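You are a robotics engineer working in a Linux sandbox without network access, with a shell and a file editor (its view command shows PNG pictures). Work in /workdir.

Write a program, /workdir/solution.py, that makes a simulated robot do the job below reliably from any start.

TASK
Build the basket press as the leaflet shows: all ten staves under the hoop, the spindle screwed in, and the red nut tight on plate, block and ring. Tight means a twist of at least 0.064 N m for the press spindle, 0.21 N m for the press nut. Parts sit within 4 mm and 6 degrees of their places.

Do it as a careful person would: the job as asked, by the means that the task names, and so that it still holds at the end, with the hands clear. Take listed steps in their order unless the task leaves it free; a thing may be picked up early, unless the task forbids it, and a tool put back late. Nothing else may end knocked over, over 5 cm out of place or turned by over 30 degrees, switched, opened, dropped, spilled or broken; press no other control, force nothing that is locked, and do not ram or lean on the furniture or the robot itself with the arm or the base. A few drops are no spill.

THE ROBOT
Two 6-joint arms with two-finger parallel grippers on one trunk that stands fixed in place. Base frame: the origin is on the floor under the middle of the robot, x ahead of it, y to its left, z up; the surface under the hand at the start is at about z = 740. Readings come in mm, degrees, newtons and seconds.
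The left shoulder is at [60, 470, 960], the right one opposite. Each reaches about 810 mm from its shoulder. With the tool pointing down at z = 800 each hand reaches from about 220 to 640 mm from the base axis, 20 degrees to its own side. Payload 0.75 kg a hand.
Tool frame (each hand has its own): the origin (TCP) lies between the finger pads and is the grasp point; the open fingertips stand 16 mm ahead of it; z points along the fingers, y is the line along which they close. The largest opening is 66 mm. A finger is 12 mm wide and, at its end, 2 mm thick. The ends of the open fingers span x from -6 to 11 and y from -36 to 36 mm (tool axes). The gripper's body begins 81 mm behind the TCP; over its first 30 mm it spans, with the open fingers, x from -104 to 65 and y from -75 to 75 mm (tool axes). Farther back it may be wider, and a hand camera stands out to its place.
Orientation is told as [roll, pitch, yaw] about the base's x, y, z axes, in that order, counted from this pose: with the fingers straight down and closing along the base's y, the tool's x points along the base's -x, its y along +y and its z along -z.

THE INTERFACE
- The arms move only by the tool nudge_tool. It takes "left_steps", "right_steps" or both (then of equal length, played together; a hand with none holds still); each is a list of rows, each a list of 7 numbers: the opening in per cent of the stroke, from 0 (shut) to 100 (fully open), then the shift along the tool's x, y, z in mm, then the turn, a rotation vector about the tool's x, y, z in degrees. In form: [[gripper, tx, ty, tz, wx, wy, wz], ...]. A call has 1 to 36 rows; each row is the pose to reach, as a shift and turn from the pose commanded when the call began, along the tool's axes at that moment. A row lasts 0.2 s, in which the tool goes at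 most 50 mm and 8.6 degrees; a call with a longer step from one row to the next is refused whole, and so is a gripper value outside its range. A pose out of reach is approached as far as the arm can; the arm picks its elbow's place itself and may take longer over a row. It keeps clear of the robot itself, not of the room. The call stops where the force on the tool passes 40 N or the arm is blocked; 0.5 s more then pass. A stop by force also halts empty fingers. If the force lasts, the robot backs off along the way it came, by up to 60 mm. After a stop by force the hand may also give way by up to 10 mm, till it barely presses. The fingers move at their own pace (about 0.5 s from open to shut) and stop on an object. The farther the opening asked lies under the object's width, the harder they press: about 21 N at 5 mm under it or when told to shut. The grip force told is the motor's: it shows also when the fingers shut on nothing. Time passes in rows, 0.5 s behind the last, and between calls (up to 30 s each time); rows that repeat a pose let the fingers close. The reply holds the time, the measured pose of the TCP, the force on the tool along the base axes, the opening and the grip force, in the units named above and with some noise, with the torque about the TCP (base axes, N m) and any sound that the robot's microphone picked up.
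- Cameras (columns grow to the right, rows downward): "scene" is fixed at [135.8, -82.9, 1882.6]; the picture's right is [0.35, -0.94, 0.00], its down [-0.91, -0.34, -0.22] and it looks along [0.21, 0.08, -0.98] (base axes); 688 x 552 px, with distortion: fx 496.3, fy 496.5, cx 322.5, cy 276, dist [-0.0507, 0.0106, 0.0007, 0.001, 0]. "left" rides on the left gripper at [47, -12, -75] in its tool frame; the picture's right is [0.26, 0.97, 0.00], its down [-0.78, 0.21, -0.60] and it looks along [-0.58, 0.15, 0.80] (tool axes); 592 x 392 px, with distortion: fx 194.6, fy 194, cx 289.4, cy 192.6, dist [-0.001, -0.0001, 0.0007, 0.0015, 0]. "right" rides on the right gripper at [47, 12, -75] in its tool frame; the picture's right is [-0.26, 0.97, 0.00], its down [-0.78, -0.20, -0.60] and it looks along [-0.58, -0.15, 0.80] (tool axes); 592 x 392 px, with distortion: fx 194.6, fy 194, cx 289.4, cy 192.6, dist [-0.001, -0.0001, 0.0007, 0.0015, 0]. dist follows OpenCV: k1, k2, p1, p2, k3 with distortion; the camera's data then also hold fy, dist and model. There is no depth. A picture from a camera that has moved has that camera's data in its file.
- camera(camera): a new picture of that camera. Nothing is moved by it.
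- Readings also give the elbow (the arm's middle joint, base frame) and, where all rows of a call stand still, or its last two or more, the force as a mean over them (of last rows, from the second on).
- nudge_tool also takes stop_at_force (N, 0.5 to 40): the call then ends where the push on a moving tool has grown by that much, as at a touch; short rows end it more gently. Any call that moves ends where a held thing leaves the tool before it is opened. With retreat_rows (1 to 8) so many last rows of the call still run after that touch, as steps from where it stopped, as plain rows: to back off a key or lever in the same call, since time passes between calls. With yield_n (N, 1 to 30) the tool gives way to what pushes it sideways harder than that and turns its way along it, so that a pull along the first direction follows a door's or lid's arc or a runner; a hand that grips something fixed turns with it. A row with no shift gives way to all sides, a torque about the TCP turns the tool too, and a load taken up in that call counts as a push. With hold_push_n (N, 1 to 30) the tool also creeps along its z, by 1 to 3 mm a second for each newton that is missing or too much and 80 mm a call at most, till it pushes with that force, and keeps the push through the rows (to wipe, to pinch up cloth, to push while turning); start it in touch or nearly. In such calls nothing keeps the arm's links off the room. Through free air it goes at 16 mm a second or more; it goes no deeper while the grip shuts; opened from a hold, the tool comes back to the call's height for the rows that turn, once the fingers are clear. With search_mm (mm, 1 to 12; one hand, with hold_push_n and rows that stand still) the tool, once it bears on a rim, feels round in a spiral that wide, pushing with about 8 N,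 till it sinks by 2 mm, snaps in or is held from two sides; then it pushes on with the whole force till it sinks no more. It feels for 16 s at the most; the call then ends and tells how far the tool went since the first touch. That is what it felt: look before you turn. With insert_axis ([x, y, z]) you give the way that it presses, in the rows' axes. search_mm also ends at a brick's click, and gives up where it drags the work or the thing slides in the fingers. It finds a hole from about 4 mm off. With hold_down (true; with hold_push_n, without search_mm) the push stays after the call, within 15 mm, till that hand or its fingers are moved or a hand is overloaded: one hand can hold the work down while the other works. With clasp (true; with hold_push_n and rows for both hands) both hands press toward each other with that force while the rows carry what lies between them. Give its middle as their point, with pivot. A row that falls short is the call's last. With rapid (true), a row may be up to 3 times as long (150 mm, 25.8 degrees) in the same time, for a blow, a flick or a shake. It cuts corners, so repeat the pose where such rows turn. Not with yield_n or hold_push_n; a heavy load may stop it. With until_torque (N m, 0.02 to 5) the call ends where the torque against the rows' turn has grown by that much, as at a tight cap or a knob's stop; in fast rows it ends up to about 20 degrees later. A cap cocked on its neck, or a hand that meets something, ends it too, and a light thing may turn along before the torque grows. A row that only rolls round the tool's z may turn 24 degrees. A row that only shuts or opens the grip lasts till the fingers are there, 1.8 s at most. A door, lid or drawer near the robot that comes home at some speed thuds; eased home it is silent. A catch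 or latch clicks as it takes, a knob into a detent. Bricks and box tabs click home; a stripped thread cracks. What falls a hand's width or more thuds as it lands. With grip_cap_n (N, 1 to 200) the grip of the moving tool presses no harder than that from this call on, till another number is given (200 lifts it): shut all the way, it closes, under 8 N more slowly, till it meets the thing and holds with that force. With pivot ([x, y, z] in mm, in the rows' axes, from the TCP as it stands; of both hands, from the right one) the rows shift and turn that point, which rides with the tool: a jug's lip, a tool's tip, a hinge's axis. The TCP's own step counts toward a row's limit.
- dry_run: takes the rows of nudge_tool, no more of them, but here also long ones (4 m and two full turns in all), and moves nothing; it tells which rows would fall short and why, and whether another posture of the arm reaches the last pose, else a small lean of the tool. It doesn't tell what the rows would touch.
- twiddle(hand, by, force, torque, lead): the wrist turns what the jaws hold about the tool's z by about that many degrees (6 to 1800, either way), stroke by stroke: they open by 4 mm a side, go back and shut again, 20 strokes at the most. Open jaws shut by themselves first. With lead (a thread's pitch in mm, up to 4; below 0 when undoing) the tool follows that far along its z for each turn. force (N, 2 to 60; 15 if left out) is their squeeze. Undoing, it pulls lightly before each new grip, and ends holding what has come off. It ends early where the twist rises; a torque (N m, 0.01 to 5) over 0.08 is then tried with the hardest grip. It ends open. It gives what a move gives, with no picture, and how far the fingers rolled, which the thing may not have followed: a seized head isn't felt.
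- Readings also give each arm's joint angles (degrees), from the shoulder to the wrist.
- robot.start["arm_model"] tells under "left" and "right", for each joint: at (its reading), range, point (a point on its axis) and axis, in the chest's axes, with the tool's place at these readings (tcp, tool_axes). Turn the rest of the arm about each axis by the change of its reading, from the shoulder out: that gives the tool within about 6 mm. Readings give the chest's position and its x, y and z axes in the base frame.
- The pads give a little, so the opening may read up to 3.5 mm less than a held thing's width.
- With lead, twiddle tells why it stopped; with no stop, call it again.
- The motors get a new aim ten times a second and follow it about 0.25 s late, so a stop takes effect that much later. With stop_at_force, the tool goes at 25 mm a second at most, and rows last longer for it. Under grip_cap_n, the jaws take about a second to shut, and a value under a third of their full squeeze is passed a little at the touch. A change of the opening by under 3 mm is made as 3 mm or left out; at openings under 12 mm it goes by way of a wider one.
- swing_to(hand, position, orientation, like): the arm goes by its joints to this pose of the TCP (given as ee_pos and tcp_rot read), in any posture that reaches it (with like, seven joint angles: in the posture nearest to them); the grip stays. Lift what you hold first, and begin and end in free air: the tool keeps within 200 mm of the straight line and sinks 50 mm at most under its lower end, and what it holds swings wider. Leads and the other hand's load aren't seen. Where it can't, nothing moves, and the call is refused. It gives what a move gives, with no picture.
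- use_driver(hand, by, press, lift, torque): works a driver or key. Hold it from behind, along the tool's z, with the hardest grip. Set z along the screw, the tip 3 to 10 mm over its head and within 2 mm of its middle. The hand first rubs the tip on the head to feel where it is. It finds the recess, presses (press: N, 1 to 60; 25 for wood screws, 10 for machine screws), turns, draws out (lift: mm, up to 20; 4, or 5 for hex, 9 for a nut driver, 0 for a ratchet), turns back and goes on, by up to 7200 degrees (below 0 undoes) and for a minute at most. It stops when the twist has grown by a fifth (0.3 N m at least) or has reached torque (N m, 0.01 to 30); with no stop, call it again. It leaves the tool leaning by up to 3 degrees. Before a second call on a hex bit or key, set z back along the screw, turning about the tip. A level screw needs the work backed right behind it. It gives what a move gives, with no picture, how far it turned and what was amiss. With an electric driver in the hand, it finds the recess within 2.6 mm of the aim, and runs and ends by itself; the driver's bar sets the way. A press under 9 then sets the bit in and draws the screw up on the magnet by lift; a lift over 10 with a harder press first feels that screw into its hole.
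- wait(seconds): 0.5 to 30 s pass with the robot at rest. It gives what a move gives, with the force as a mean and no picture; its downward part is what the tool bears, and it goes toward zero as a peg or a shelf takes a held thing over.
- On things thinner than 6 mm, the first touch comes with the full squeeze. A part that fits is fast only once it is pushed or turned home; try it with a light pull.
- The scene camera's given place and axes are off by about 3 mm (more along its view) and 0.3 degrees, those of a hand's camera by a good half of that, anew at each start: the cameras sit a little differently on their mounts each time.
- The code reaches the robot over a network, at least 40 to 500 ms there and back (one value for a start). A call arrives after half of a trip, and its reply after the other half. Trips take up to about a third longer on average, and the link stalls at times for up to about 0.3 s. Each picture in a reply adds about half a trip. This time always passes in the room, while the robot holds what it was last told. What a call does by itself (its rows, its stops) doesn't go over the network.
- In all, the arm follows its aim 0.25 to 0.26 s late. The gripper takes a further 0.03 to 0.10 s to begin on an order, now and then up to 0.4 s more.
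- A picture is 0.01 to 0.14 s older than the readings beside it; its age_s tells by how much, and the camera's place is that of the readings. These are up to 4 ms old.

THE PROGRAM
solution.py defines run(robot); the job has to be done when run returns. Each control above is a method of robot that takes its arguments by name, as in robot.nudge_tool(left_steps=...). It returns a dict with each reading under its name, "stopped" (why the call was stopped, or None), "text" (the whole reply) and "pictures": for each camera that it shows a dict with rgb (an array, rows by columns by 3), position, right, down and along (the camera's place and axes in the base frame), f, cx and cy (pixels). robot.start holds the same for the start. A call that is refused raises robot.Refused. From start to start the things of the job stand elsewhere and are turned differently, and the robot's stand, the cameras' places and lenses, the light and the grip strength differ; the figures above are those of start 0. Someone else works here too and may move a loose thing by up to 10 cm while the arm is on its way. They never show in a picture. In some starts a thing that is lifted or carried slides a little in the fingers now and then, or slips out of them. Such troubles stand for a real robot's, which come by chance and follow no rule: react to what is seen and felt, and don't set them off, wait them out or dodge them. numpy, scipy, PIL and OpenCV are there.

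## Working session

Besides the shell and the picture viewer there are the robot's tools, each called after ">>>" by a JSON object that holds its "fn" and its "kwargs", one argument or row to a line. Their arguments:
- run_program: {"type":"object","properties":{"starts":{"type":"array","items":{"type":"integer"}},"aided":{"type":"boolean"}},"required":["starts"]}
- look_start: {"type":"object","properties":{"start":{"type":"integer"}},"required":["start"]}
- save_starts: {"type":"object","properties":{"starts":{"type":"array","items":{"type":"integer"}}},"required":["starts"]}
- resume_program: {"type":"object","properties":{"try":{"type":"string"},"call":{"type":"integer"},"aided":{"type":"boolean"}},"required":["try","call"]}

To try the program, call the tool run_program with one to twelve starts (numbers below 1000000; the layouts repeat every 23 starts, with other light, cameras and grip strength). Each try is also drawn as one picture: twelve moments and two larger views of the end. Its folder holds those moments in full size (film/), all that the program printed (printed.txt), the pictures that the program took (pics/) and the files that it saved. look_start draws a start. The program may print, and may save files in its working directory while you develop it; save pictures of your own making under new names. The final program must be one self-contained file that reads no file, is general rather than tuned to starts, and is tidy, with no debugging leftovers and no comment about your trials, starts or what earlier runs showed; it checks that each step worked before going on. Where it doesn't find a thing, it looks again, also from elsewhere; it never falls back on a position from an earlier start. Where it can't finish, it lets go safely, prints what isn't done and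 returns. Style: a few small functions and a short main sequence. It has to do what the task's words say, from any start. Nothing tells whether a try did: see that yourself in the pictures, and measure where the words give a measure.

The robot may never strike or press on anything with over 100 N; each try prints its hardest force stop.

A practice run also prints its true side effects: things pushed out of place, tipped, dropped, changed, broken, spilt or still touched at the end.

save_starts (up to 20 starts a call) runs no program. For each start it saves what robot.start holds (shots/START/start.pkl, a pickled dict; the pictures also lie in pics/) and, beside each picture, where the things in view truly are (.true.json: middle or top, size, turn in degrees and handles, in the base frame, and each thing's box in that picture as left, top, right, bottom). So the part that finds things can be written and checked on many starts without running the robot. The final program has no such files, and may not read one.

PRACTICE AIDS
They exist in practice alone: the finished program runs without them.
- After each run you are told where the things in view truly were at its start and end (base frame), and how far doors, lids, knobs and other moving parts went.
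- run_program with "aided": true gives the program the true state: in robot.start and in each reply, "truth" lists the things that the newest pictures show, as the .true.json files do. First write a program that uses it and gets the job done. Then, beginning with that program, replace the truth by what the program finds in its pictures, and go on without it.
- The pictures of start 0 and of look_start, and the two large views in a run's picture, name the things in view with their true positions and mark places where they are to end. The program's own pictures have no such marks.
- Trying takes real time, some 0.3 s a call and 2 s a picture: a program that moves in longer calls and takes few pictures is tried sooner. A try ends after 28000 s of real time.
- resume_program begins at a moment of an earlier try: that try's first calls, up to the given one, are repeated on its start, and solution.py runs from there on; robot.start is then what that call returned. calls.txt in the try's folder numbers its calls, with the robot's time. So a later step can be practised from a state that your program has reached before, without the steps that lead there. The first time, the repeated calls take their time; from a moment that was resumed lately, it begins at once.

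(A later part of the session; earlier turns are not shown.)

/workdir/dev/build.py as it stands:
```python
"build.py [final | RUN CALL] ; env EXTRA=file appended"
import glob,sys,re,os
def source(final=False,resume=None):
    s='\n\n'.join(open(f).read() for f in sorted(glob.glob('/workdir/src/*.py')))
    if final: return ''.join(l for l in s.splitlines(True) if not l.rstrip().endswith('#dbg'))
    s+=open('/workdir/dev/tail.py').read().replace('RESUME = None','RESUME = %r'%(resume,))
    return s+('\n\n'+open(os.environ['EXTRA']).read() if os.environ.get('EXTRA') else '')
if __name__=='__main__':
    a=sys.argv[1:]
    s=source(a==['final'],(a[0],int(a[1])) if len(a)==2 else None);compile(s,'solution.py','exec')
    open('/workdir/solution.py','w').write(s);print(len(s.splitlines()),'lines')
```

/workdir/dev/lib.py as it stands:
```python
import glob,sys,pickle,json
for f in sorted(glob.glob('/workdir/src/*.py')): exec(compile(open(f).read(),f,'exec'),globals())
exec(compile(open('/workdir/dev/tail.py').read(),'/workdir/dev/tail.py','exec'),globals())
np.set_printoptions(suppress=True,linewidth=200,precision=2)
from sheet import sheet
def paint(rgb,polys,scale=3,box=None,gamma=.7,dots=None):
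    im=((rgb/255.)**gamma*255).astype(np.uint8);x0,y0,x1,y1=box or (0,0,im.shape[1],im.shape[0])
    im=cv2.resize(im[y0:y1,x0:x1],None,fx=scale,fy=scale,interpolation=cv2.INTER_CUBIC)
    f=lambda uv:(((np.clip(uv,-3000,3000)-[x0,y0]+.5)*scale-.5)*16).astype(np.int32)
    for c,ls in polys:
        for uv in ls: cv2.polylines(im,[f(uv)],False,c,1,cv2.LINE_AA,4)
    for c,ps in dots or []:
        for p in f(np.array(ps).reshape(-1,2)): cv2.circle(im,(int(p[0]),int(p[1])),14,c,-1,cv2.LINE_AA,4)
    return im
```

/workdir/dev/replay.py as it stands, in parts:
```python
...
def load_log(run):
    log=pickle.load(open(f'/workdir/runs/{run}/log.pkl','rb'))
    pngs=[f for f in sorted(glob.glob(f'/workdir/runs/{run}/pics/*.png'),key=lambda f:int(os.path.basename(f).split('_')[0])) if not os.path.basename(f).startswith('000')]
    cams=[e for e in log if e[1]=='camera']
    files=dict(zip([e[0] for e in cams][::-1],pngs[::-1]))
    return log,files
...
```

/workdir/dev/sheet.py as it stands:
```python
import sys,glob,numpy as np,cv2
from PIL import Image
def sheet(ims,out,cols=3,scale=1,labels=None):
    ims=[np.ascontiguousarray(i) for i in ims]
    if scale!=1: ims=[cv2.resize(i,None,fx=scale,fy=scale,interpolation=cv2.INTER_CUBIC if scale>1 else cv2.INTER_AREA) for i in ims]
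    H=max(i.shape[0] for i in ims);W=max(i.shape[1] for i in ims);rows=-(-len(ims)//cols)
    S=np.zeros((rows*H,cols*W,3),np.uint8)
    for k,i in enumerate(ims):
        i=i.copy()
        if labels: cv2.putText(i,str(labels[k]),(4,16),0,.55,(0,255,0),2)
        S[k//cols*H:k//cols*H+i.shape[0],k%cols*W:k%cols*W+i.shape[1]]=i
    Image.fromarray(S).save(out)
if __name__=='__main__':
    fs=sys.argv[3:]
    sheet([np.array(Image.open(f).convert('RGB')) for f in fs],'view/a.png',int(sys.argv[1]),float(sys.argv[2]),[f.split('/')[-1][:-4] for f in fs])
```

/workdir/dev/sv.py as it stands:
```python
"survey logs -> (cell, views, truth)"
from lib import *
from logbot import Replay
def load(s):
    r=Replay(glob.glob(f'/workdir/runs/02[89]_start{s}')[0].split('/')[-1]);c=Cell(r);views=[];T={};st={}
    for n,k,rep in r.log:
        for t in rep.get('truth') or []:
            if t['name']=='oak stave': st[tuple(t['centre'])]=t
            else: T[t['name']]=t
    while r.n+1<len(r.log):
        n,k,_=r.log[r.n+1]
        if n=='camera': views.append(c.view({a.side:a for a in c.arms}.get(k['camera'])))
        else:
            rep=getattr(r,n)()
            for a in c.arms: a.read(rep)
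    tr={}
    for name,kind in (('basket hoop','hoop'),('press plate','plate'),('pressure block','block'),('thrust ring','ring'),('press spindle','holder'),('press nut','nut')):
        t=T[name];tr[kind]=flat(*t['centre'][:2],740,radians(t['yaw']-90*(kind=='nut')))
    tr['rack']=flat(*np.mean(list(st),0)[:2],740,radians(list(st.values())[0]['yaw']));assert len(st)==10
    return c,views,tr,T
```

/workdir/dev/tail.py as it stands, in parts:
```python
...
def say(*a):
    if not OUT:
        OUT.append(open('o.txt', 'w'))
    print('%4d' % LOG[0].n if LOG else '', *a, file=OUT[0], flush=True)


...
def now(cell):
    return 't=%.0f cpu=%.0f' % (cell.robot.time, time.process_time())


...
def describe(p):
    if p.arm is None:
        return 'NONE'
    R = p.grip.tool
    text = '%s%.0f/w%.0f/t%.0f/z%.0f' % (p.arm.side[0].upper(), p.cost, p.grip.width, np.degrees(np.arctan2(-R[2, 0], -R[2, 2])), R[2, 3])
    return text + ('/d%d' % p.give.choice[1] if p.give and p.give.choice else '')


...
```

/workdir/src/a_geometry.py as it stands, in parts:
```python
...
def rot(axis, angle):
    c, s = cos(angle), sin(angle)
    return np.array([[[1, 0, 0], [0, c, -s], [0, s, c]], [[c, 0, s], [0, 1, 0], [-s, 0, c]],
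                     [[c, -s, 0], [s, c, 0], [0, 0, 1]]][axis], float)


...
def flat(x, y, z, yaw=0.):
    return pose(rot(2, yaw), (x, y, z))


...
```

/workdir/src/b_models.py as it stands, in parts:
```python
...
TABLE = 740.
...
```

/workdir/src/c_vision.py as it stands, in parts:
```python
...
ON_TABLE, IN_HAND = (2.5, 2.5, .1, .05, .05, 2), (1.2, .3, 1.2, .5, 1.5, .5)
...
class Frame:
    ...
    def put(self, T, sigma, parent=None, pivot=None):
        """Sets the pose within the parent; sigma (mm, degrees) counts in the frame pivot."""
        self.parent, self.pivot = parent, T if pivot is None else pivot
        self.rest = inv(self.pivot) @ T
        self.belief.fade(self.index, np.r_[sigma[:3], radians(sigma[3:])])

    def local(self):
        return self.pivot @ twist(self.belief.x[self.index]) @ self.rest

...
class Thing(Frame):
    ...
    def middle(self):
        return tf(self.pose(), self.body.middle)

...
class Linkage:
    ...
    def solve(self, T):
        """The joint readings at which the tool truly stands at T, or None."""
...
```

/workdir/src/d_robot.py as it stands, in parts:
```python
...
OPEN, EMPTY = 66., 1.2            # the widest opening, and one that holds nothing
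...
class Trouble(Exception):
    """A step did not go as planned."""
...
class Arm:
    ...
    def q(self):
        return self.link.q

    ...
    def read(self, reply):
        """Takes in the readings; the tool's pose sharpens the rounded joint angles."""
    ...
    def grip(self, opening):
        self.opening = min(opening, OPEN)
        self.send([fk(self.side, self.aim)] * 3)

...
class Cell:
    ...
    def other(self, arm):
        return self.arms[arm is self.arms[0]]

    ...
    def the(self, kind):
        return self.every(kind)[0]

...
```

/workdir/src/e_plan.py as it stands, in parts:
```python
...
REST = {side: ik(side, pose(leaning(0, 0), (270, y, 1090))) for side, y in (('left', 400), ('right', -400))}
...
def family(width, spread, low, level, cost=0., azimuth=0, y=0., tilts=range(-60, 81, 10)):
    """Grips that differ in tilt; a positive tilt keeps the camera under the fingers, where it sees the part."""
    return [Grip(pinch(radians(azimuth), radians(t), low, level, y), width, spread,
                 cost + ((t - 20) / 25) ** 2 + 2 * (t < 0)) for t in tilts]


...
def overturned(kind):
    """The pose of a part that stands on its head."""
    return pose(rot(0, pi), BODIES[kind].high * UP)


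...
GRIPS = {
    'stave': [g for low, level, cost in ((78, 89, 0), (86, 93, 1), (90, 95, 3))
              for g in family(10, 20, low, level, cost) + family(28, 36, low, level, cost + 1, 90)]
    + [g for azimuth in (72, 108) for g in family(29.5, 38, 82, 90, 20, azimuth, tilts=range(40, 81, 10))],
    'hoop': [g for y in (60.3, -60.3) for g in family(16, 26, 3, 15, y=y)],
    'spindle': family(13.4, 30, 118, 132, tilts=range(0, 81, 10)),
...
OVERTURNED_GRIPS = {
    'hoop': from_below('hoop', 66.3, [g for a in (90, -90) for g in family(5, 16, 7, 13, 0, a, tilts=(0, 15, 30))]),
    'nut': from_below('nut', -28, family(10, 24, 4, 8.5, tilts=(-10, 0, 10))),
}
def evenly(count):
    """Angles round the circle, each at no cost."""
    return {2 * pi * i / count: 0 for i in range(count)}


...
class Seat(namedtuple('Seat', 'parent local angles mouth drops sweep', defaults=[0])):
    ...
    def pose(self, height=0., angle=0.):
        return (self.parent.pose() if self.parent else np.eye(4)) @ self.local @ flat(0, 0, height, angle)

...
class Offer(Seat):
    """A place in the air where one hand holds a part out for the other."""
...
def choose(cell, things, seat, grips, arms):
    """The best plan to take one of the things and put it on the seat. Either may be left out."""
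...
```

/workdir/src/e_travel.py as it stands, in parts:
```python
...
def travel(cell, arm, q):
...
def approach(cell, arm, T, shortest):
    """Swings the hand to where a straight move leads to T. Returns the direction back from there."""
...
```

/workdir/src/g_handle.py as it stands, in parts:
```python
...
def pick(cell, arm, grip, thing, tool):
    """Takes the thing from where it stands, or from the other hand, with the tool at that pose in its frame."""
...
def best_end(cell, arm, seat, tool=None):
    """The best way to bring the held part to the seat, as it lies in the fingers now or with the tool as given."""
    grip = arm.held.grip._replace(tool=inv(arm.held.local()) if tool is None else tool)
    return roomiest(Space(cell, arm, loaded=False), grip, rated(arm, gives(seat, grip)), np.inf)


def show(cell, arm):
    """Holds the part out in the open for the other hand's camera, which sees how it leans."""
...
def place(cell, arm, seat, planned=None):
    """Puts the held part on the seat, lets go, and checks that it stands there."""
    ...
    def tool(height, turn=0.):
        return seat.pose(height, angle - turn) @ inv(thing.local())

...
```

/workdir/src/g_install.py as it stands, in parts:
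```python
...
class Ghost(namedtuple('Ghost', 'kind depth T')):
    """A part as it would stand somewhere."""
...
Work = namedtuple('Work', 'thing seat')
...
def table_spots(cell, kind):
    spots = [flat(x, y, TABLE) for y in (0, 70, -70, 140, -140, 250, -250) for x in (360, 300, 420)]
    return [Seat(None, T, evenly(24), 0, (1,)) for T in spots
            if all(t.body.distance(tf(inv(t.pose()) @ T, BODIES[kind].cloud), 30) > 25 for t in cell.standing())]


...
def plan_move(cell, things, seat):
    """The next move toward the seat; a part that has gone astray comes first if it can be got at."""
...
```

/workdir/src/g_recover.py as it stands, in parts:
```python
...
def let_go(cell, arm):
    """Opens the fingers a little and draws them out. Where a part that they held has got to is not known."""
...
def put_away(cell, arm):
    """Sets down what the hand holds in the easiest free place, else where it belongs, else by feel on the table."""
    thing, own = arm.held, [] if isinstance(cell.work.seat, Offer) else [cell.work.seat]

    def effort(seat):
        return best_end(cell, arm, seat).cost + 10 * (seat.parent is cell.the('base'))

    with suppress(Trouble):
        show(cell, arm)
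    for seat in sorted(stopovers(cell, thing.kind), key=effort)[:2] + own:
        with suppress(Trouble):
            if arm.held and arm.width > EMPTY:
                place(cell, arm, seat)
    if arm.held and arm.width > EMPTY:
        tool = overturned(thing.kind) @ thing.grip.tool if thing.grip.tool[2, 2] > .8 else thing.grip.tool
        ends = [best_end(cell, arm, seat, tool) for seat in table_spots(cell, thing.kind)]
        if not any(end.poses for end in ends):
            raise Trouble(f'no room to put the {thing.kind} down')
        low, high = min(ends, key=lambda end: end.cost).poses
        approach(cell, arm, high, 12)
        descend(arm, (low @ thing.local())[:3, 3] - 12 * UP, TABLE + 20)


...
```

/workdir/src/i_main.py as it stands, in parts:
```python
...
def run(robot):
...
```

```bash
cd /workdir; export OMP_NUM_THREADS=1 OPENBLAS_NUM_THREADS=1
sed -i 's/thing.grip.tool\[2, 2\] > .8/thing.grip.tool[2, 2] > 0/' src/g_recover.py
cat > dev/x_flip.py <<'E'
DONE = []


def spoil(cell, kind):
    thing = cell.the(kind)
    if kind in DONE:
        seat = table_spots(cell, kind)[0]
        thing.put(thing.pose(), ON_TABLE)
        for _ in range(3):
            plan, end = plan_move(cell, [thing], seat)
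            say('plan', kind, describe(plan), now(cell))
            cell.work = Work(thing, end)
            pick(cell, plan.arm, plan.grip, *plan.take.choice)
            if isinstance(end, Offer):
                travel(cell, plan.arm, plan.arm.link.solve(plan.give.poses[0]))
                continue
            show(cell, plan.arm)
            place(cell, plan.arm, end, plan.give.choice)
            cell.work = None
            return
    spots = table_spots(cell, kind)
    best = None
    for spot in spots[:9:2]:
        for lean in (0, 15):
            for z in (55, 80, 110):
                x, y = spot.local[:2, 3]
                offers = [Offer(None, flat(x, y, TABLE + z, a) @ pose(rot(1, radians(lean))) @ overturned(kind), evenly(12), 0, (0,)) for a in (-2, -1, 1, 2, 3)[:5 if lean else 1]]
                for offer in offers:
                    plan = choose(cell, [thing], offer, [g for g in GRIPS[kind] if g.tool[2, 2] > -.55], cell.arms)
                    if plan.arm and (best is None or plan.cost + z / 4 < best[0]):
                        best = plan.cost + z / 4, plan, offer
        if best and best[0] < 45:
            break
    _, plan, offer = best
    arm, cell.work = plan.arm, Work(thing, spots[0])
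    pick(cell, arm, plan.grip, *plan.take.choice)
    travel(cell, arm, arm.link.solve(plan.give.poses[0]))
    say('INJECT', kind, thing.middle(), thing.pose()[2, 2])
    arm.grip(OPEN)
    DONE.append(kind)
    let_go(cell, arm)
    raise Trouble('injected')


STEPS = {'finding the parts': find_parts, 'nut': lambda cell: spoil(cell, 'nut'), 'hoop': lambda cell: spoil(cell, 'hoop')}
E
EXTRA=dev/x_flip.py python3 dev/build.py; cat dev/dry.py | head -50
```

```text
2630 lines
"whole job on the kinematic stand-in, with perfect vision: dry.py starts"
import lib,os,time,io
from lib import *
from fake import Fake
from sv import load
os.makedirs('/tmp/fake',exist_ok=True)
WIDTH=lambda:0
class Bot(Fake):
    def nudge_tool(s,until_torque=None,**k):
        r=super().nudge_tool(**k);s.strokes=getattr(s,'strokes',0)+bool(until_torque)
        return r
def one(n):
    d=f'/tmp/fake/{n}';os.makedirs(d,exist_ok=True);os.chdir(d);lib.OUT.clear();bot=Bot(n)
    sys.modules['lib']=lib
    P=json.load(open('/workdir/dev/places.json'))[str(n)]
    def find(cell,thing,views): thing.put(flat(*P[thing.kind][:2],740,P[thing.kind][2]),ON_TABLE);return True
    lib.find=find;lib.print=lambda *a,**k:print(*a,**k) if k or a[0].startswith(('Trouble','Not done')) else None;lib.guess=lambda v,t,places,*a:(t.put(*next(iter(places))),1.)[1];lib.refit=lambda *a:1.;lib.mark=lambda *a:''
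    def close_on(arm,grip,name): bot.hold=lambda h:grip.width-1 if h==arm.side else bot.w[h];arm.grip(0);bot.hold=lambda h:bot.w[h] if any(a.side==h and (a.held or name=='spindle' and a.cell.undone_[0].startswith('screwing')) for a in arm.cell.arms) or bot.fresh(h) else 0.
    bot.hold=lambda h:0.
    def close_on(arm,grip,name):
        arm.grip(0);bot.w[arm.side]=arm.width=grip.width-1;bot.hold=lambda h:bot.w[h]
    lib.close_on=close_on
    st=lib.start_thread0=getattr(lib,'start_thread0',lib.start_thread)
    def start_thread(cell,arm,seat,angle,*a):
        st(cell,arm,seat,angle,*a);arm.line(seat.pose(0,angle-seat.sweep)@inv(arm.held.local()));return True
    lib.start_thread=start_thread
    sn=lib.screw_nut0=getattr(lib,'screw_nut0',lib.screw_nut);pw=lib.pw0=getattr(lib,'pw0',lib.push_wing)
    def screw_nut(cell,nut): bot.hold=lambda h:0.;sn(cell,nut)
    lib.screw_nut=screw_nut
    lib.push_wing=lambda crank,nut,*b:pw(crank,nut,*b) or height_of(crank.arm.cell,nut)<NUT_HOME+.1
    t=time.time();lib.run(bot)
    L=open('o.txt').read().split('\n')
    print(n,'calls',bot.n,'cpu %.0f'%(time.time()-t),' '.join(re.sub(r' t=.*','',l[5:]).replace('plan ','').replace(' to seat','').replace('stave ','').replace('POCKET ','#').replace('/d0','').replace('/w10','').replace('/w28','e') for l in [re.sub(r'/z\d+| to \[(\d+)\S* +(-?\d+).*\]',lambda m:'>%s,%s'%m.groups() if m[1] else '',l) for l in L] if l[5:].startswith(('plan','TROUBLE','strokes','crank','POCKET'))),flush=True)
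import re
for n in map(int,sys.argv[1:]):
    try: one(n)
    except Exception: traceback.print_exc()
```

>>> {"fn": "run_program", "kwargs": {
  "starts": [3,7],
  "aided": true
}}

```text
start 3: the program crashed; ended at 187 s after 46 calls; force stops 0; side effects: none; picture: runs/053_start3/film.png
truly, at the start (base frame, mm): oak stave middle [528.0, 350.0, 800.0], turned -98.0 degrees; oak stave middle [523.0, 308.0, 800.0], turned -98.0 degrees; oak stave middle [517.0, 267.0, 800.0], turned -98.0 degrees; oak stave middle [511.0, 225.0, 800.0], turned -98.0 degrees; oak stave middle [505.0, 183.0, 800.0], turned -98.0 degrees; oak stave middle [608.0, 339.0, 800.0], turned -98.0 degrees; oak stave middle [602.0, 297.0, 800.0], turned -98.0 degrees; oak stave middle [596.0, 256.0, 800.0], turned -98.0 degrees; oak stave middle [590.0, 214.0, 800.0], turned -98.0 degrees; oak stave middle [585.0, 173.0, 800.0], turned -98.0 degrees; basket hoop middle [366.0, -120.0, 749.0], turned 165.0 degrees; press plate middle [562.0, -127.0, 784.0], turned 68.0 degrees; pressure block middle [711.0, -264.0, 751.0], turned 131.0 degrees; thrust ring middle [491.0, -375.0, 745.0], turned -175.0 degrees; press spindle middle [558.0, -245.0, 819.0], turned -119.0 degrees; press nut middle [410.0, 58.0, 753.0], turned 139.0 degrees
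truly, at the end (base frame, mm): oak stave middle [528.0, 350.0, 800.0], turned -98.0 degrees; oak stave middle [523.0, 308.0, 800.0], turned -98.0 degrees; oak stave middle [517.0, 267.0, 800.0], turned -98.0 degrees; oak stave middle [511.0, 225.0, 800.0], turned -98.0 degrees; oak stave middle [505.0, 183.0, 800.0], turned -98.0 degrees; oak stave middle [608.0, 339.0, 800.0], turned -98.0 degrees; oak stave middle [602.0, 297.0, 800.0], turned -98.0 degrees; oak stave middle [596.0, 256.0, 800.0], turned -98.0 degrees; oak stave middle [590.0, 214.0, 800.0], turned -98.0 degrees; oak stave middle [585.0, 173.0, 800.0], turned -98.0 degrees; basket hoop middle [366.0, -120.0, 749.0], turned 165.0 degrees; press plate middle [562.0, -127.0, 784.0], turned 68.0 degrees; pressure block middle [711.0, -264.0, 751.0], turned 131.0 degrees; thrust ring middle [491.0, -375.0, 745.0], turned -175.0 degrees; press spindle middle [558.0, -245.0, 819.0], turned -119.0 degrees; press nut middle [410.0, 58.0, 753.0], turned 139.0 degrees
Traceback (most recent call last):
  File "solution.py", line 2577, in run
    job(LOG[0])
    ~~~^^^^^^^^
  File "solution.py", line 2460, in run
    while undone and attempt(cell, undone[0]):
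                     ~~~~~~~^^^^^^^^^^^^^^^^^
  File "solution.py", line 2438, in attempt
    STEPS[step](cell)
    ~~~~~~~~~~~^^^^^^
  File "solution.py", line 2630, in <lambda>
    STEPS = {'finding the parts': find_parts, 'nut': lambda cell: spoil(cell, 'nut'), 'hoop': lambda cell: spoil(cell, 'hoop')}
                                                                  ~~~~~^^^^^^^^^^^^^
  File "solution.py", line 2619, in spoil
    _, plan, offer = best
    ^^^^^^^^^^^^^^
TypeError: cannot unpack non-iterable NoneType object

start 7: the program crashed; ended at 186 s after 46 calls; force stops 0; side effects: none; picture: runs/053_start7/film.png
truly, at the start (base frame, mm): oak stave middle [493.0, 403.0, 800.0], turned -88.0 degrees; oak stave middle [494.0, 361.0, 800.0], turned -88.0 degrees; oak stave middle [496.0, 319.0, 800.0], turned -88.0 degrees; oak stave middle [497.0, 277.0, 800.0], turned -88.0 degrees; oak stave middle [499.0, 235.0, 800.0], turned -88.0 degrees; oak stave middle [573.0, 405.0, 800.0], turned -88.0 degrees; oak stave middle [574.0, 363.0, 800.0], turned -88.0 degrees; oak stave middle [576.0, 322.0, 800.0], turned -88.0 degrees; oak stave middle [577.0, 280.0, 800.0], turned -88.0 degrees; oak stave middle [579.0, 238.0, 800.0], turned -88.0 degrees; basket hoop middle [348.0, -131.0, 749.0], turned -174.0 degrees; press plate middle [587.0, -79.0, 784.0], turned 80.0 degrees; pressure block middle [498.0, -213.0, 751.0], turned -59.0 degrees; thrust ring middle [314.0, -265.0, 745.0], turned -2.0 degrees; press spindle middle [640.0, -307.0, 819.0], turned -57.0 degrees; press nut middle [347.0, 124.0, 753.0], turned -109.0 degrees
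truly, at the end (base frame, mm): oak stave middle [493.0, 403.0, 800.0], turned -88.0 degrees; oak stave middle [494.0, 361.0, 800.0], turned -88.0 degrees; oak stave middle [496.0, 319.0, 800.0], turned -88.0 degrees; oak stave middle [497.0, 277.0, 800.0], turned -88.0 degrees; oak stave middle [499.0, 235.0, 800.0], turned -88.0 degrees; oak stave middle [573.0, 405.0, 800.0], turned -88.0 degrees; oak stave middle [574.0, 363.0, 800.0], turned -88.0 degrees; oak stave middle [576.0, 322.0, 800.0], turned -88.0 degrees; oak stave middle [577.0, 280.0, 800.0], turned -88.0 degrees; oak stave middle [579.0, 238.0, 800.0], turned -88.0 degrees; basket hoop middle [348.0, -131.0, 749.0], turned -174.0 degrees; press plate middle [587.0, -79.0, 784.0], turned 80.0 degrees; pressure block middle [498.0, -213.0, 751.0], turned -59.0 degrees; thrust ring middle [314.0, -265.0, 745.0], turned -2.0 degrees; press spindle middle [640.0, -307.0, 819.0], turned -57.0 degrees; press nut middle [347.0, 124.0, 753.0], turned -109.0 degrees
Traceback (most recent call last):
  File "solution.py", line 2577, in run
    job(LOG[0])
    ~~~^^^^^^^^
  File "solution.py", line 2460, in run
    while undone and attempt(cell, undone[0]):
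                     ~~~~~~~^^^^^^^^^^^^^^^^^
  File "solution.py", line 2438, in attempt
    STEPS[step](cell)
    ~~~~~~~~~~~^^^^^^
  File "solution.py", line 2630, in <lambda>
    STEPS = {'finding the parts': find_parts, 'nut': lambda cell: spoil(cell, 'nut'), 'hoop': lambda cell: spoil(cell, 'hoop')}
                                                                  ~~~~~^^^^^^^^^^^^^
  File "solution.py", line 2619, in spoil
    _, plan, offer = best
    ^^^^^^^^^^^^^^
TypeError: cannot unpack non-iterable NoneType object
```

```bash
cd /workdir; export OMP_NUM_THREADS=1 OPENBLAS_NUM_THREADS=1
python3 - <<'E'
s=open('dev/x_flip.py').read()
a=s.index("    spots = table_spots(cell, kind)\n");b=s.index("    say('INJECT'")
s=s[:a]+"""    spots = table_spots(cell, kind)
    grips = GRIPS[kind] if kind == 'nut' else [g._replace(tool=flat(0, 0, 0, pi / 2) @ g.tool) for g in GRIPS[kind]]
    grips = [g for g in grips if g.tool[2, 2] < -.8 and (kind == 'hoop' or abs(g.tool[0, 1]) < .1 and g.tool[0, 2] < -.3)] if 0 else grips
    if kind == 'nut':
        grips = [g._replace(tool=flat(0, 0, 0, pi) @ g.tool) for g in family(30, 44, 5, 14, tilts=(30, 40))]
    plan = min((choose(cell, [thing], end, grips, cell.arms) for end in SIDEWAYS), key=lambda p: p.cost)
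    say('spoil', describe(plan))
    cell.work = Work(thing, SIDEWAYS[0])
    pick(cell, plan.arm, plan.grip, *plan.take.choice)
    travel(cell, plan.arm, plan.arm.link.solve(plan.give.poses[0]))
    arm = cell.other(plan.arm)
    plan = choose(cell, [thing], None, OVERTURNED_GRIPS[kind], [arm])
    say('spoil', describe(plan))
    pick(cell, arm, plan.grip, *plan.take.choice)
    cell.work = Work(thing, spots[0])
    ends = [best_end(cell, arm, seat._replace(angles={a + cell.rng.random() * 0: 0 for a in np.arange(12) / 2 + int(abs(arm.q.sum()) * 1e4) % 7}), overturned(kind) @ thing.grip.tool) for seat in spots[:6]]
    low, high = min(ends, key=lambda end: end.cost).poses
    approach(cell, arm, high, 12)
"""+s[b:]
s=s.replace("    arm.grip(OPEN)\n","    arm.grip(arm.width + 14)\n")
open('dev/x_flip.py','w').write(s)
E
cat > dev/y32.py <<'E'
"dry run of an EXTRA harness: y32.py FILE starts"
import sys
extra,sys.argv[1:]=sys.argv[1],sys.argv[2:]
src=open('/workdir/dev/dry.py').read().replace("    t=time.time();lib.run(bot)","    exec(open('/workdir/dev/'+extra).read(),lib.__dict__);lib.tell_sides=lambda c,t:t.put(t.pose()@overturned(t.kind),ON_TABLE);lib.search=lambda c,t,s:(t.put(flat(*t.lost_at[:2],TABLE,1.),ON_TABLE),setattr(t,'lost_at',None),[])[2]\n    t=time.time();lib.run(bot)").replace("'plan','TROUBLE'","'plan','spoil','INJECT','TROUBLE'")
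exec(src)
E
cd dev; timeout 550 python3 y32.py x_flip.py 3 2>&1 | tail -20
```

```text
Traceback (most recent call last):
  File "<string>", line 37, in <module>
  File "<string>", line 32, in one
  File "/workdir/dev/tail.py", line 113, in run
    job(LOG[0])
    ~~~^^^^^^^^
  File "/workdir/src/i_main.py", line 130, in run
    while undone and attempt(cell, undone[0]):
                     ~~~~~~~^^^^^^^^^^^^^^^^^
  File "/workdir/src/i_main.py", line 108, in attempt
    STEPS[step](cell)
    ~~~~~~~~~~~^^^^^^
  File "<string>", line 46, in <lambda>
  File "<string>", line 29, in spoil
AttributeError: 'NoneType' object has no attribute 'choice'
```

```bash
cd /workdir; export OMP_NUM_THREADS=1 OPENBLAS_NUM_THREADS=1
python3 - <<'E'
s=open('dev/x_flip.py').read()
a=s.index("    grips = GRIPS[kind] if");b=s.index("    say('spoil', describe(plan))\n    cell.work")
s=s[:a]+"""    options = []
    for end, angle, first in product(SIDEWAYS, (pi / 2, -pi / 2), cell.arms):
        second = cell.other(first)
        q1, q2 = first.link.q, second.link.q
        first.link.q, second.link.q = REST[first.side], REST[second.side]
        under = choose(cell, [], end._replace(angles={angle: 0}), OVERTURNED_GRIPS[kind], [second])
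        if under.arm:
            second.link.q, second.held, w = second.link.solve(under.give.poses[0]), thing, second.opening
            second.opening, second.width = 0, under.grip.width
            top = choose(cell, [Ghost(kind, 0, end.pose(0, angle))], None, GRIPS[kind], [first])
            second.link.q, second.held, second.opening, second.width = REST[second.side], None, w, w
            if top.arm:
                plan = choose(cell, [thing], end._replace(angles={angle: 0}), [top.grip._replace(tool=top.take.choice[1])], [first])
                options.append((plan.cost + top.cost + under.cost, plan))
        first.link.q, second.link.q = q1, q2
    plan = min(options, key=lambda o: o[0])[1]
"""+s[b:]
open('dev/x_flip.py','w').write(s)
E
cd dev; timeout 550 python3 y32.py x_flip.py 3 2>&1 | tail -20
```

```text
Traceback (most recent call last):
  File "<string>", line 37, in <module>
  File "<string>", line 32, in one
  File "/workdir/dev/tail.py", line 113, in run
    job(LOG[0])
    ~~~^^^^^^^^
  File "/workdir/src/i_main.py", line 130, in run
    while undone and attempt(cell, undone[0]):
                     ~~~~~~~^^^^^^^^^^^^^^^^^
  File "/workdir/src/i_main.py", line 108, in attempt
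    STEPS[step](cell)
    ~~~~~~~~~~~^^^^^^
  File "<string>", line 57, in <lambda>
  File "<string>", line 40, in spoil
AttributeError: 'NoneType' object has no attribute 'choice'
```

```bash
cd /workdir; tail -12 /tmp/fake/3/o.txt; sed -n 36,42p dev/x_flip.py
```

```text
    ~~~^^^^^^^^
  File "/workdir/src/i_main.py", line 130, in run
    while undone and attempt(cell, undone[0]):
                     ~~~~~~~^^^^^^^^^^^^^^^^^
  File "/workdir/src/i_main.py", line 108, in attempt
    STEPS[step](cell)
    ~~~~~~~~~~~^^^^^^
  File "<string>", line 57, in <lambda>
  File "<string>", line 40, in spoil
AttributeError: 'NoneType' object has no attribute 'choice'

  40 END t=118 cpu=5
        first.link.q, second.link.q = q1, q2
    plan = min(options, key=lambda o: o[0])[1]
    say('spoil', describe(plan))
    cell.work = Work(thing, SIDEWAYS[0])
    pick(cell, plan.arm, plan.grip, *plan.take.choice)
    travel(cell, plan.arm, plan.arm.link.solve(plan.give.poses[0]))
    arm = cell.other(plan.arm)
```

```bash
cd /workdir; export OMP_NUM_THREADS=1 OPENBLAS_NUM_THREADS=1
python3 - <<'E'
s=open('dev/x_flip.py').read()
s=s.replace("top = choose(cell, [Ghost(kind, 0, end.pose(0, angle))], None, GRIPS[kind], [first])","tops = [choose(cell, [Ghost(kind, 0, end.pose(0, angle))], None, [g], [first]) for g in GRIPS[kind] if .5 < -g.tool[2, 2] and abs(g.tool[0, 1]) < .1]")
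s=s.replace("            if top.arm:\n","            for top in (top for top in tops if top.arm):\n")
open('dev/x_flip.py','w').write(s)
E
cd dev; timeout 570 python3 y32.py x_flip.py 3 2>&1 | tail -20;  tail -12 /tmp/fake/3/o.txt
```

```text
Traceback (most recent call last):
  File "<string>", line 37, in <module>
  File "<string>", line 32, in one
  File "/workdir/dev/tail.py", line 113, in run
    job(LOG[0])
    ~~~^^^^^^^^
  File "/workdir/src/i_main.py", line 130, in run
    while undone and attempt(cell, undone[0]):
                     ~~~~~~~^^^^^^^^^^^^^^^^^
  File "/workdir/src/i_main.py", line 108, in attempt
    STEPS[step](cell)
    ~~~~~~~~~~~^^^^^^
  File "<string>", line 57, in <lambda>
  File "<string>", line 40, in spoil
AttributeError: 'NoneType' object has no attribute 'choice'
    ~~~^^^^^^^^
  File "/workdir/src/i_main.py", line 130, in run
    while undone and attempt(cell, undone[0]):
                     ~~~~~~~^^^^^^^^^^^^^^^^^
  File "/workdir/src/i_main.py", line 108, in attempt
    STEPS[step](cell)
    ~~~~~~~~~~~^^^^^^
  File "<string>", line 57, in <lambda>
  File "<string>", line 40, in spoil
AttributeError: 'NoneType' object has no attribute 'choice'

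  40 END t=118 cpu=10
```

```bash
cd /workdir; export OMP_NUM_THREADS=1 OPENBLAS_NUM_THREADS=1
sed -i "s/^                options.append((plan.cost + top.cost + under.cost, plan))/&; say('opt', first.side, plan.cost, top.cost, under.cost)/" dev/x_flip.py
cd dev; timeout 570 python3 y32.py x_flip.py 3 2>&1 | tail -1;  grep -v "^ *File\|~~~" /tmp/fake/3/o.txt | tail -32 | cut -c1-150
```

```text
AttributeError: 'NoneType' object has no attribute 'choice'
  40 opt right 60.0 3.5060284933964425 2.9240003122439684
  40 opt right 60.0 2.766110968142732 2.9240003122439684
  40 opt right 60.0 2.187500973505368 2.9240003122439684
  40 opt right 60.0 1.8042289210727747 2.9240003122439684
  40 opt right 60.0 1.867793803764504 2.9240003122439684
  40 opt right 60.0 2.7107654730772137 2.9240003122439684
  40 opt left 60.0 8.24540235825177 2.924000312243967
  40 opt left 60.0 8.445498355507501 2.924000312243967
  40 opt left 60.0 5.299564536904191 2.924000312243967
  40 opt left 60.0 3.5060284933963897 2.924000312243967
  40 opt left 60.0 2.766110968142762 2.924000312243967
  40 opt left 60.0 2.187500973505396 2.924000312243967
  40 opt left 60.0 1.8042289210727709 2.924000312243967
  40 opt left 60.0 1.8677938037644917 2.924000312243967
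  40 opt left 60.0 2.7107654730772186 2.924000312243967
  40 opt left 60.0 7.950889903928602 6.665264747117847
  40 opt left 60.0 8.965816713972616 6.665264747117847
  40 opt left 60.0 7.704693639713616 6.665264747117847
  40 opt left 60.0 7.0062871081949 6.665264747117847
  40 opt left 60.0 3.8722781371310298 6.665264747117847
  40 opt left 60.0 3.427765460822976 6.665264747117847
  40 opt left 60.0 2.25233134417699 6.665264747117847
  40 opt left 60.0 3.03907858555141 6.665264747117847
  40 opt left 60.0 4.863434397899265 6.665264747117847
  40 spoil NONE
  40 Traceback (most recent call last):
    job(LOG[0])
    while undone and attempt(cell, undone[0]):
    STEPS[step](cell)
AttributeError: 'NoneType' object has no attribute 'choice'

  40 END t=118 cpu=8
```

```bash
cd /workdir; export OMP_NUM_THREADS=1 OPENBLAS_NUM_THREADS=1
sed -i "s/say('opt', first.side, plan.cost, top.cost, under.cost)/g = [top.grip._replace(tool=top.take.choice[1])]; say('opt', first.side, plan.cost, choose(cell, [thing], None, g, [first]).cost, choose(cell, [], end._replace(angles={angle: 0}), g, [first]).cost, thing.pose()[:3, 3])/" dev/x_flip.py
cd dev; timeout 570 python3 y32.py x_flip.py 3 2>&1 | tail -1;  grep opt /tmp/fake/3/o.txt | awk 'NR%3==0' | cut -c1-150
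```

```text
AttributeError: 'NoneType' object has no attribute 'choice'
  40 opt right 60.0 60.0 3.8154976976061237 [410.  58. 740.]
  40 opt right 60.0 60.0 1.7625951672208178 [410.  58. 740.]
  40 opt right 60.0 60.0 2.7082496232588906 [410.  58. 740.]
  40 opt right 60.0 60.0 3.8154976976061237 [410.  58. 740.]
  40 opt right 60.0 60.0 1.7625951672208178 [410.  58. 740.]
  40 opt right 60.0 60.0 2.7082496232588906 [410.  58. 740.]
  40 opt left 60.0 60.0 3.8154976976061237 [410.  58. 740.]
  40 opt left 60.0 60.0 1.7625951672208178 [410.  58. 740.]
  40 opt left 60.0 60.0 2.7082496232588906 [410.  58. 740.]
  40 opt left 60.0 60.0 3.8154976976061237 [410.  58. 740.]
  40 opt left 60.0 60.0 1.7625951672208178 [410.  58. 740.]
  40 opt left 60.0 60.0 2.7082496232588906 [410.  58. 740.]
```

```bash
cd /workdir; export OMP_NUM_THREADS=1 OPENBLAS_NUM_THREADS=1
sed -i "s/; g = \[top.grip._replace.*$//; s/ and abs(g.tool\[0, 1\]) < .1\]/ and g.cost < 2]/" dev/x_flip.py
cd dev; timeout 570 python3 y32.py x_flip.py 3 7 2>&1 | tail -5
```

```text
    STEPS[step](cell)
    ~~~~~~~~~~~^^^^^^
  File "<string>", line 57, in <lambda>
  File "<string>", line 45, in spoil
AttributeError: 'NoneType' object has no attribute 'choice'
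```

```bash
cd /workdir; grep -h "spoil\|plan\|INJ\|TROU" /tmp/fake/3/o.txt /tmp/fake/7/o.txt | cut -c1-150; sed -n 43,46p dev/x_flip.py
```

```text
  40 spoil NONE
  File "<string>", line 40, in spoil
  42 spoil L5/w30/t40/z24/d0
  54 spoil NONE
  File "<string>", line 45, in spoil
    plan = choose(cell, [thing], None, OVERTURNED_GRIPS[kind], [arm])
    say('spoil', describe(plan))
    pick(cell, arm, plan.grip, *plan.take.choice)
    cell.work = Work(thing, spots[0])
```

```bash
cd /workdir; export OMP_NUM_THREADS=1 OPENBLAS_NUM_THREADS=1; rm dev/x_flip.py; python3 dev/build.py 052_start94 989; ls runs/052_start94/ck09* runs/040_start38/ck0[89]*; grep -n "TROUBLE" runs/040_start38/o.txt | head
```

```text
2583 lines
runs/040_start38/ck0871.pkl
runs/040_start38/ck0890.pkl
runs/040_start38/ck0959.pkl
runs/052_start94/ck0971.pkl
runs/052_start94/ck0989.pkl
30:  40 TROUBLE a move was refused: row 1 steps farther than a row can; nothing moved t=171 cpu=65
706: 890 TROUBLE the hoop slipped from the fingers t=1690 cpu=308
721: 959 TROUBLE not found: hoop t=1871 cpu=323
736:1027 TROUBLE not found: hoop t=2051 cpu=340
750:1091 TROUBLE not found: hoop t=2225 cpu=359
765:1159 TROUBLE not found: hoop t=2409 cpu=378
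779:1224 TROUBLE not found: hoop t=2585 cpu=393
```

>>> {"fn": "resume_program", "kwargs": {
  "try": "052_start94",
  "call": 989
}}

```text
start 94: the program ran to its end; ended at 2390 s after 252 calls; force stops 0; side effects: none; picture: runs/054_start94/film.png
truly, at the start (base frame, mm): oak stave middle [505.0, 367.0, 800.0], turned -89.0 degrees; oak stave middle [506.0, 325.0, 800.0], turned -89.0 degrees; oak stave middle [506.0, 283.0, 800.0], turned -89.0 degrees; oak stave middle [507.0, 241.0, 800.0], turned -89.0 degrees; oak stave middle [507.0, 199.0, 800.0], turned -89.0 degrees; oak stave middle [585.0, 368.0, 800.0], turned -89.0 degrees; oak stave middle [586.0, 326.0, 800.0], turned -89.0 degrees; oak stave middle [586.0, 284.0, 800.0], turned -89.0 degrees; oak stave middle [587.0, 242.0, 800.0], turned -89.0 degrees; oak stave middle [587.0, 200.0, 800.0], turned -89.0 degrees; basket hoop middle [454.0, -169.0, 749.0], turned 21.0 degrees; press plate middle [629.0, -130.0, 784.0], turned -97.0 degrees; pressure block middle [697.0, -254.0, 751.0], turned 116.0 degrees; thrust ring middle [368.0, -310.0, 745.0], turned -49.0 degrees; press spindle middle [580.0, -358.0, 819.0], turned -120.0 degrees; press nut middle [361.0, 90.0, 753.0], turned 173.0 degrees
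truly, at the end (base frame, mm): oak stave middle [487.0, 35.0, 832.0], turned 89.0 degrees; oak stave middle [592.0, 1.0, 832.0], turned 55.0 degrees; oak stave middle [562.0, 87.0, 832.0], turned 162.0 degrees; oak stave middle [589.0, 67.0, 832.0], turned 126.0 degrees; oak stave middle [528.0, 87.0, 832.0], turned -162.0 degrees; oak stave middle [528.0, -17.0, 832.0], turned -18.0 degrees; oak stave middle [498.0, 1.0, 832.0], turned -54.0 degrees; oak stave middle [500.0, 67.0, 832.0], turned -126.0 degrees; oak stave middle [599.0, 35.0, 832.0], turned -90.0 degrees; basket hoop middle [544.0, 34.0, 876.0], turned 101.0 degrees; press plate middle [544.0, 35.0, 826.0], turned -40.0 degrees; pressure block middle [545.0, 35.0, 881.0], turned 159.0 degrees; thrust ring middle [545.0, 34.0, 897.0], turned -137.0 degrees; press nut middle [545.0, 35.0, 915.0], turned -66.0 degrees; pressure gauge middle [468.0, 520.0, 790.0], turned -90.0 degrees; sight glass middle [545.0, 520.0, 787.0], turned -90.0 degrees
The press is built.
```

```bash
cd /workdir; grep -v "down\|push\|entry" runs/054_start94/o.txt | cut -c1-190 | head -70
```

```text
 989 STEP starting the nut t=0 cpu=1
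 995     fit base 19 0.64* 0.67 r995:0.68/282
 997     fit base 19 0.48* 0.52 0.58* r997:0.59/364
 999     fit base 19 0.59* 0.62 r999:0.62/564
1004     fit base 19 0.44* 0.41 0.42 l1004:0.43/350
1007     fit base 19 0.55* 0.56 0.54 l1007:0.55/337
1009     fit base 19 0.46* 0.45 0.44 l1009:0.45/620
1010     guess nut
1010   searched -1.00 None [5000.    0.  753.] [0. 0. 1.] 
1029   find nut [(0.56, [268.0, 90.0]), (0.46, [688.0, -64.0]), (0.25, [658.0, -16.0]), (0.25, [690.0, 44.0])]
1032     fit base 19 0.70* 0.70 r1032:0.71/242
1034     fit base 19 0.61* 0.62 r1034:0.63/270
1036     fit base 19 0.57* 0.57 r1036:0.57/489
1039     fit base 19 0.49* 0.50 0.49 l1039:0.50/305
1041     fit base 19 0.52* 0.51 0.52 l1041:0.53/442
1043     fit base 19 0.45* 0.47 0.52 l1043:0.53/360
1044   red 0.71/0.88 0.60/0.91 0.79/0.90 0.83/0.94 0.60/0.88 0.82/0.85 0.85/1.00
1044   side up nut -0.9999999877390611 
1044 plan nut L6/w10/t-170/z5/d0 to [360.   0. 920.] t=2030 cpu=25
1045   approach left [ 2.3  8.4 49.2]
1047     fit base 18 0.56* 0.51 l1047:0.57/42
1047     fit nut 1 0.63* 0.63 l1047:0.73/30
1049     fit nut 1 0.59* 0.56 l1049:0.65/34
1053   gripped 10.1 miss [0.2 0.1 1.2] [-0.3 -0.1  0.1]
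1055   leave left [ 0.  0. 36.]
1057     fit nut 1 0.00* 0.00 0.00 None
1057   in hand [ 0.2  0.   1.2 -0.  -0.1  0. ] 
1059 plan nut R2/w30/t40/z24/d0 to seat t=2060 cpu=30
1060   approach right [  0.1 -50.2  41.3]
1062     fit base 18 0.54* 0.56 0.57 r1062:0.58/517
1062     fit nut 1 0.60* 0.70* r1062:0.78/41
1064     fit base 18 0.52* 0.52 0.62* r1064:0.63/377
1064     fit nut 1 0.78* r1064:0.85/53
1070   gripped 29.4 miss [ 0.5 -0.  -0.3] [ 0.5 -0.2  0.1]
1071   leave left [ 0.  35.4  6.3]
1076     fit nut 1 0.82* r1076:0.90/50
1076   in hand [ 0.9 -0.2  1.1  0.4 -0.6  0.2] 
1080     fit base 18 0.49* 0.58* r1079:0.57/318 l1080:0.60/321
1080     fit nut 1 0.82* r1079:0.90/52
1080     fit nut 1 0.57* l1080:0.70/23
1080   shown [ 1.7 -0.3 -1.1 -0.3 -1.  -0.6] 
1081   approach right [ 0.  0. 12.]
1083     fit base 16 0.62* 0.63 r1083:0.64/309
1083     fit nut 1 0.75* r1083:0.83/52
1088     fit base 16 0.54* 0.55 0.55 r1087:0.62/342 l1088:0.46/235
1088     fit nut 1 0.82* r1087:0.90/52
1088     fit nut 1 0.47* l1088:0.64/14
1088   align [ 0.2 -1.6 -2.4 -0.1  0.3 -0.3] 
1100   pulled [ 0.  -0.2  0.8] [  4.5   2.9 -10.2] 
1102   leave right [-37.4 -14.5  51.1]
1105     fit base 16 0.58* 0.58 r1104:0.64/318 l1105:0.51/233
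1105     guess nut 0.37* 0.49*
1105   placed [ 0.1 -0.1 -2.1  0.   0.   0.3] 
1105 STEP ['tightening the nut'] t=2155 cpu=44
1105 crank left [-43.1  40. ] t=2155 cpu=46
1108   approach left [0. 0. 6.]
1111     fit base 16 0.46* 0.51 0.52 l1111:0.56/77
1111     guess nut 0.80*
1116     fit base 16 0.49* 0.53 0.49 l1116:0.51/126
1116     guess nut 0.74*
1121     fit base 16 0.41* 0.54* 0.53 l1121:0.55/121
1121     guess nut 0.89*
1126     fit base 16 0.53* 0.60 0.52 l1126:0.54/129
1126     guess nut 0.70*
1131     fit base 16 0.54* 0.59 0.56 l1131:0.58/135
1131     guess nut 0.74*
1136     fit base 16 0.53* 0.52 0.57 l1136:0.59/137
1136     guess nut 0.75*
1141     fit base 16 0.49* 0.57 0.60* l1141:0.62/135
1141     guess nut 0.87*
```

```bash
cd /workdir; sed -n 700,724p runs/040_start38/o.txt | cut -c1-200; cd dev; python3 - <<'E'
from replay import *
log,files=load_log('040_start38')
ns=[e[0] for e in log if e[1]=='camera' and 890<e[0]<925]
print([(e[0],e[2]['camera']) for e in log if e[0] in ns])
sheet([np.array(Image.open(files[n]).convert('RGB').resize((560,400))) for n in ns[:9]],'/workdir/view/a.png',3,labels=ns[:9])
E
```

```text
 886   gripped 15.1 miss [-0.1  0.7  2.2] [1.  0.  1.9]
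 887   leave right [ 0.  0. 36.]
 889     fit hoop 1 0.86* r889:0.93/67
 889   in hand [-1.6  0.1  3.6  0.1 -0.9  0.4] TRUE [ 398. -463.  790.] yaw -152 tilt 0 (mine [-0.7 -0.6 -0.5])
 889   approach right [ 0.  0. 12.]
 890 INJECT hoop [ 516.5 -135.3  970.5] 0.0
 890 TROUBLE the hoop slipped from the fingers t=1690 cpu=308
 896     fit base 19 0.84* l896:0.85/435
 899     fit base 19 0.77* l899:0.77/647
 901     fit base 19 0.82* l901:0.83/649
 904     fit base 19 0.67* 0.68 r904:0.69/669
 906     fit base 19 0.64* 0.64 r906:0.65/563
 908     fit base 19 0.63* 0.66 r908:0.67/389
 910     guess hoop
 910   searched -1.00 None [5000.     0.   749.5] [0. 0. 1.] TRUE [ 441. -384.  749.] yaw -131 tilt 180 (mine [4559.   384.     0.5])
 929   find hoop [(0.43, [436.0, -384.0]), (0.29, [424.0, -406.0]), (0.34, [458.0, -396.0]), (0.23, [448.0, -362.0])]
 931     fit hoop 1 0.25* 0.26 0.24 r931:0.25/88
 934     fit hoop 1 0.36* 0.36 0.35 r934:0.36/96
 954   find hoop [(0.48, [436.0, -384.0]), (0.31, [424.0, -406.0]), (0.34, [454.0, -402.0]), (0.23, [448.0, -362.0])]
 956     fit hoop 1 0.19* 0.19 0.20 r956:0.22/88
 959     fit hoop 1 0.20* 0.20 0.18 r959:0.19/99
 959 TROUBLE not found: hoop t=1871 cpu=323
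 964     fit base 19 0.75* l964:0.75/407
 967     fit base 19 0.76* l967:0.76/642
 969     fit base 19 0.85* l969:0.86/501
[(894, 'scene'), (896, 'left'), (899, 'left'), (901, 'left'), (904, 'right'), (906, 'right'), (908, 'right'), (911, 'scene'), (913, 'left'), (915, 'left'), (917, 'left'), (919, 'left'), (922, 'right'), (924, 'right')]
```

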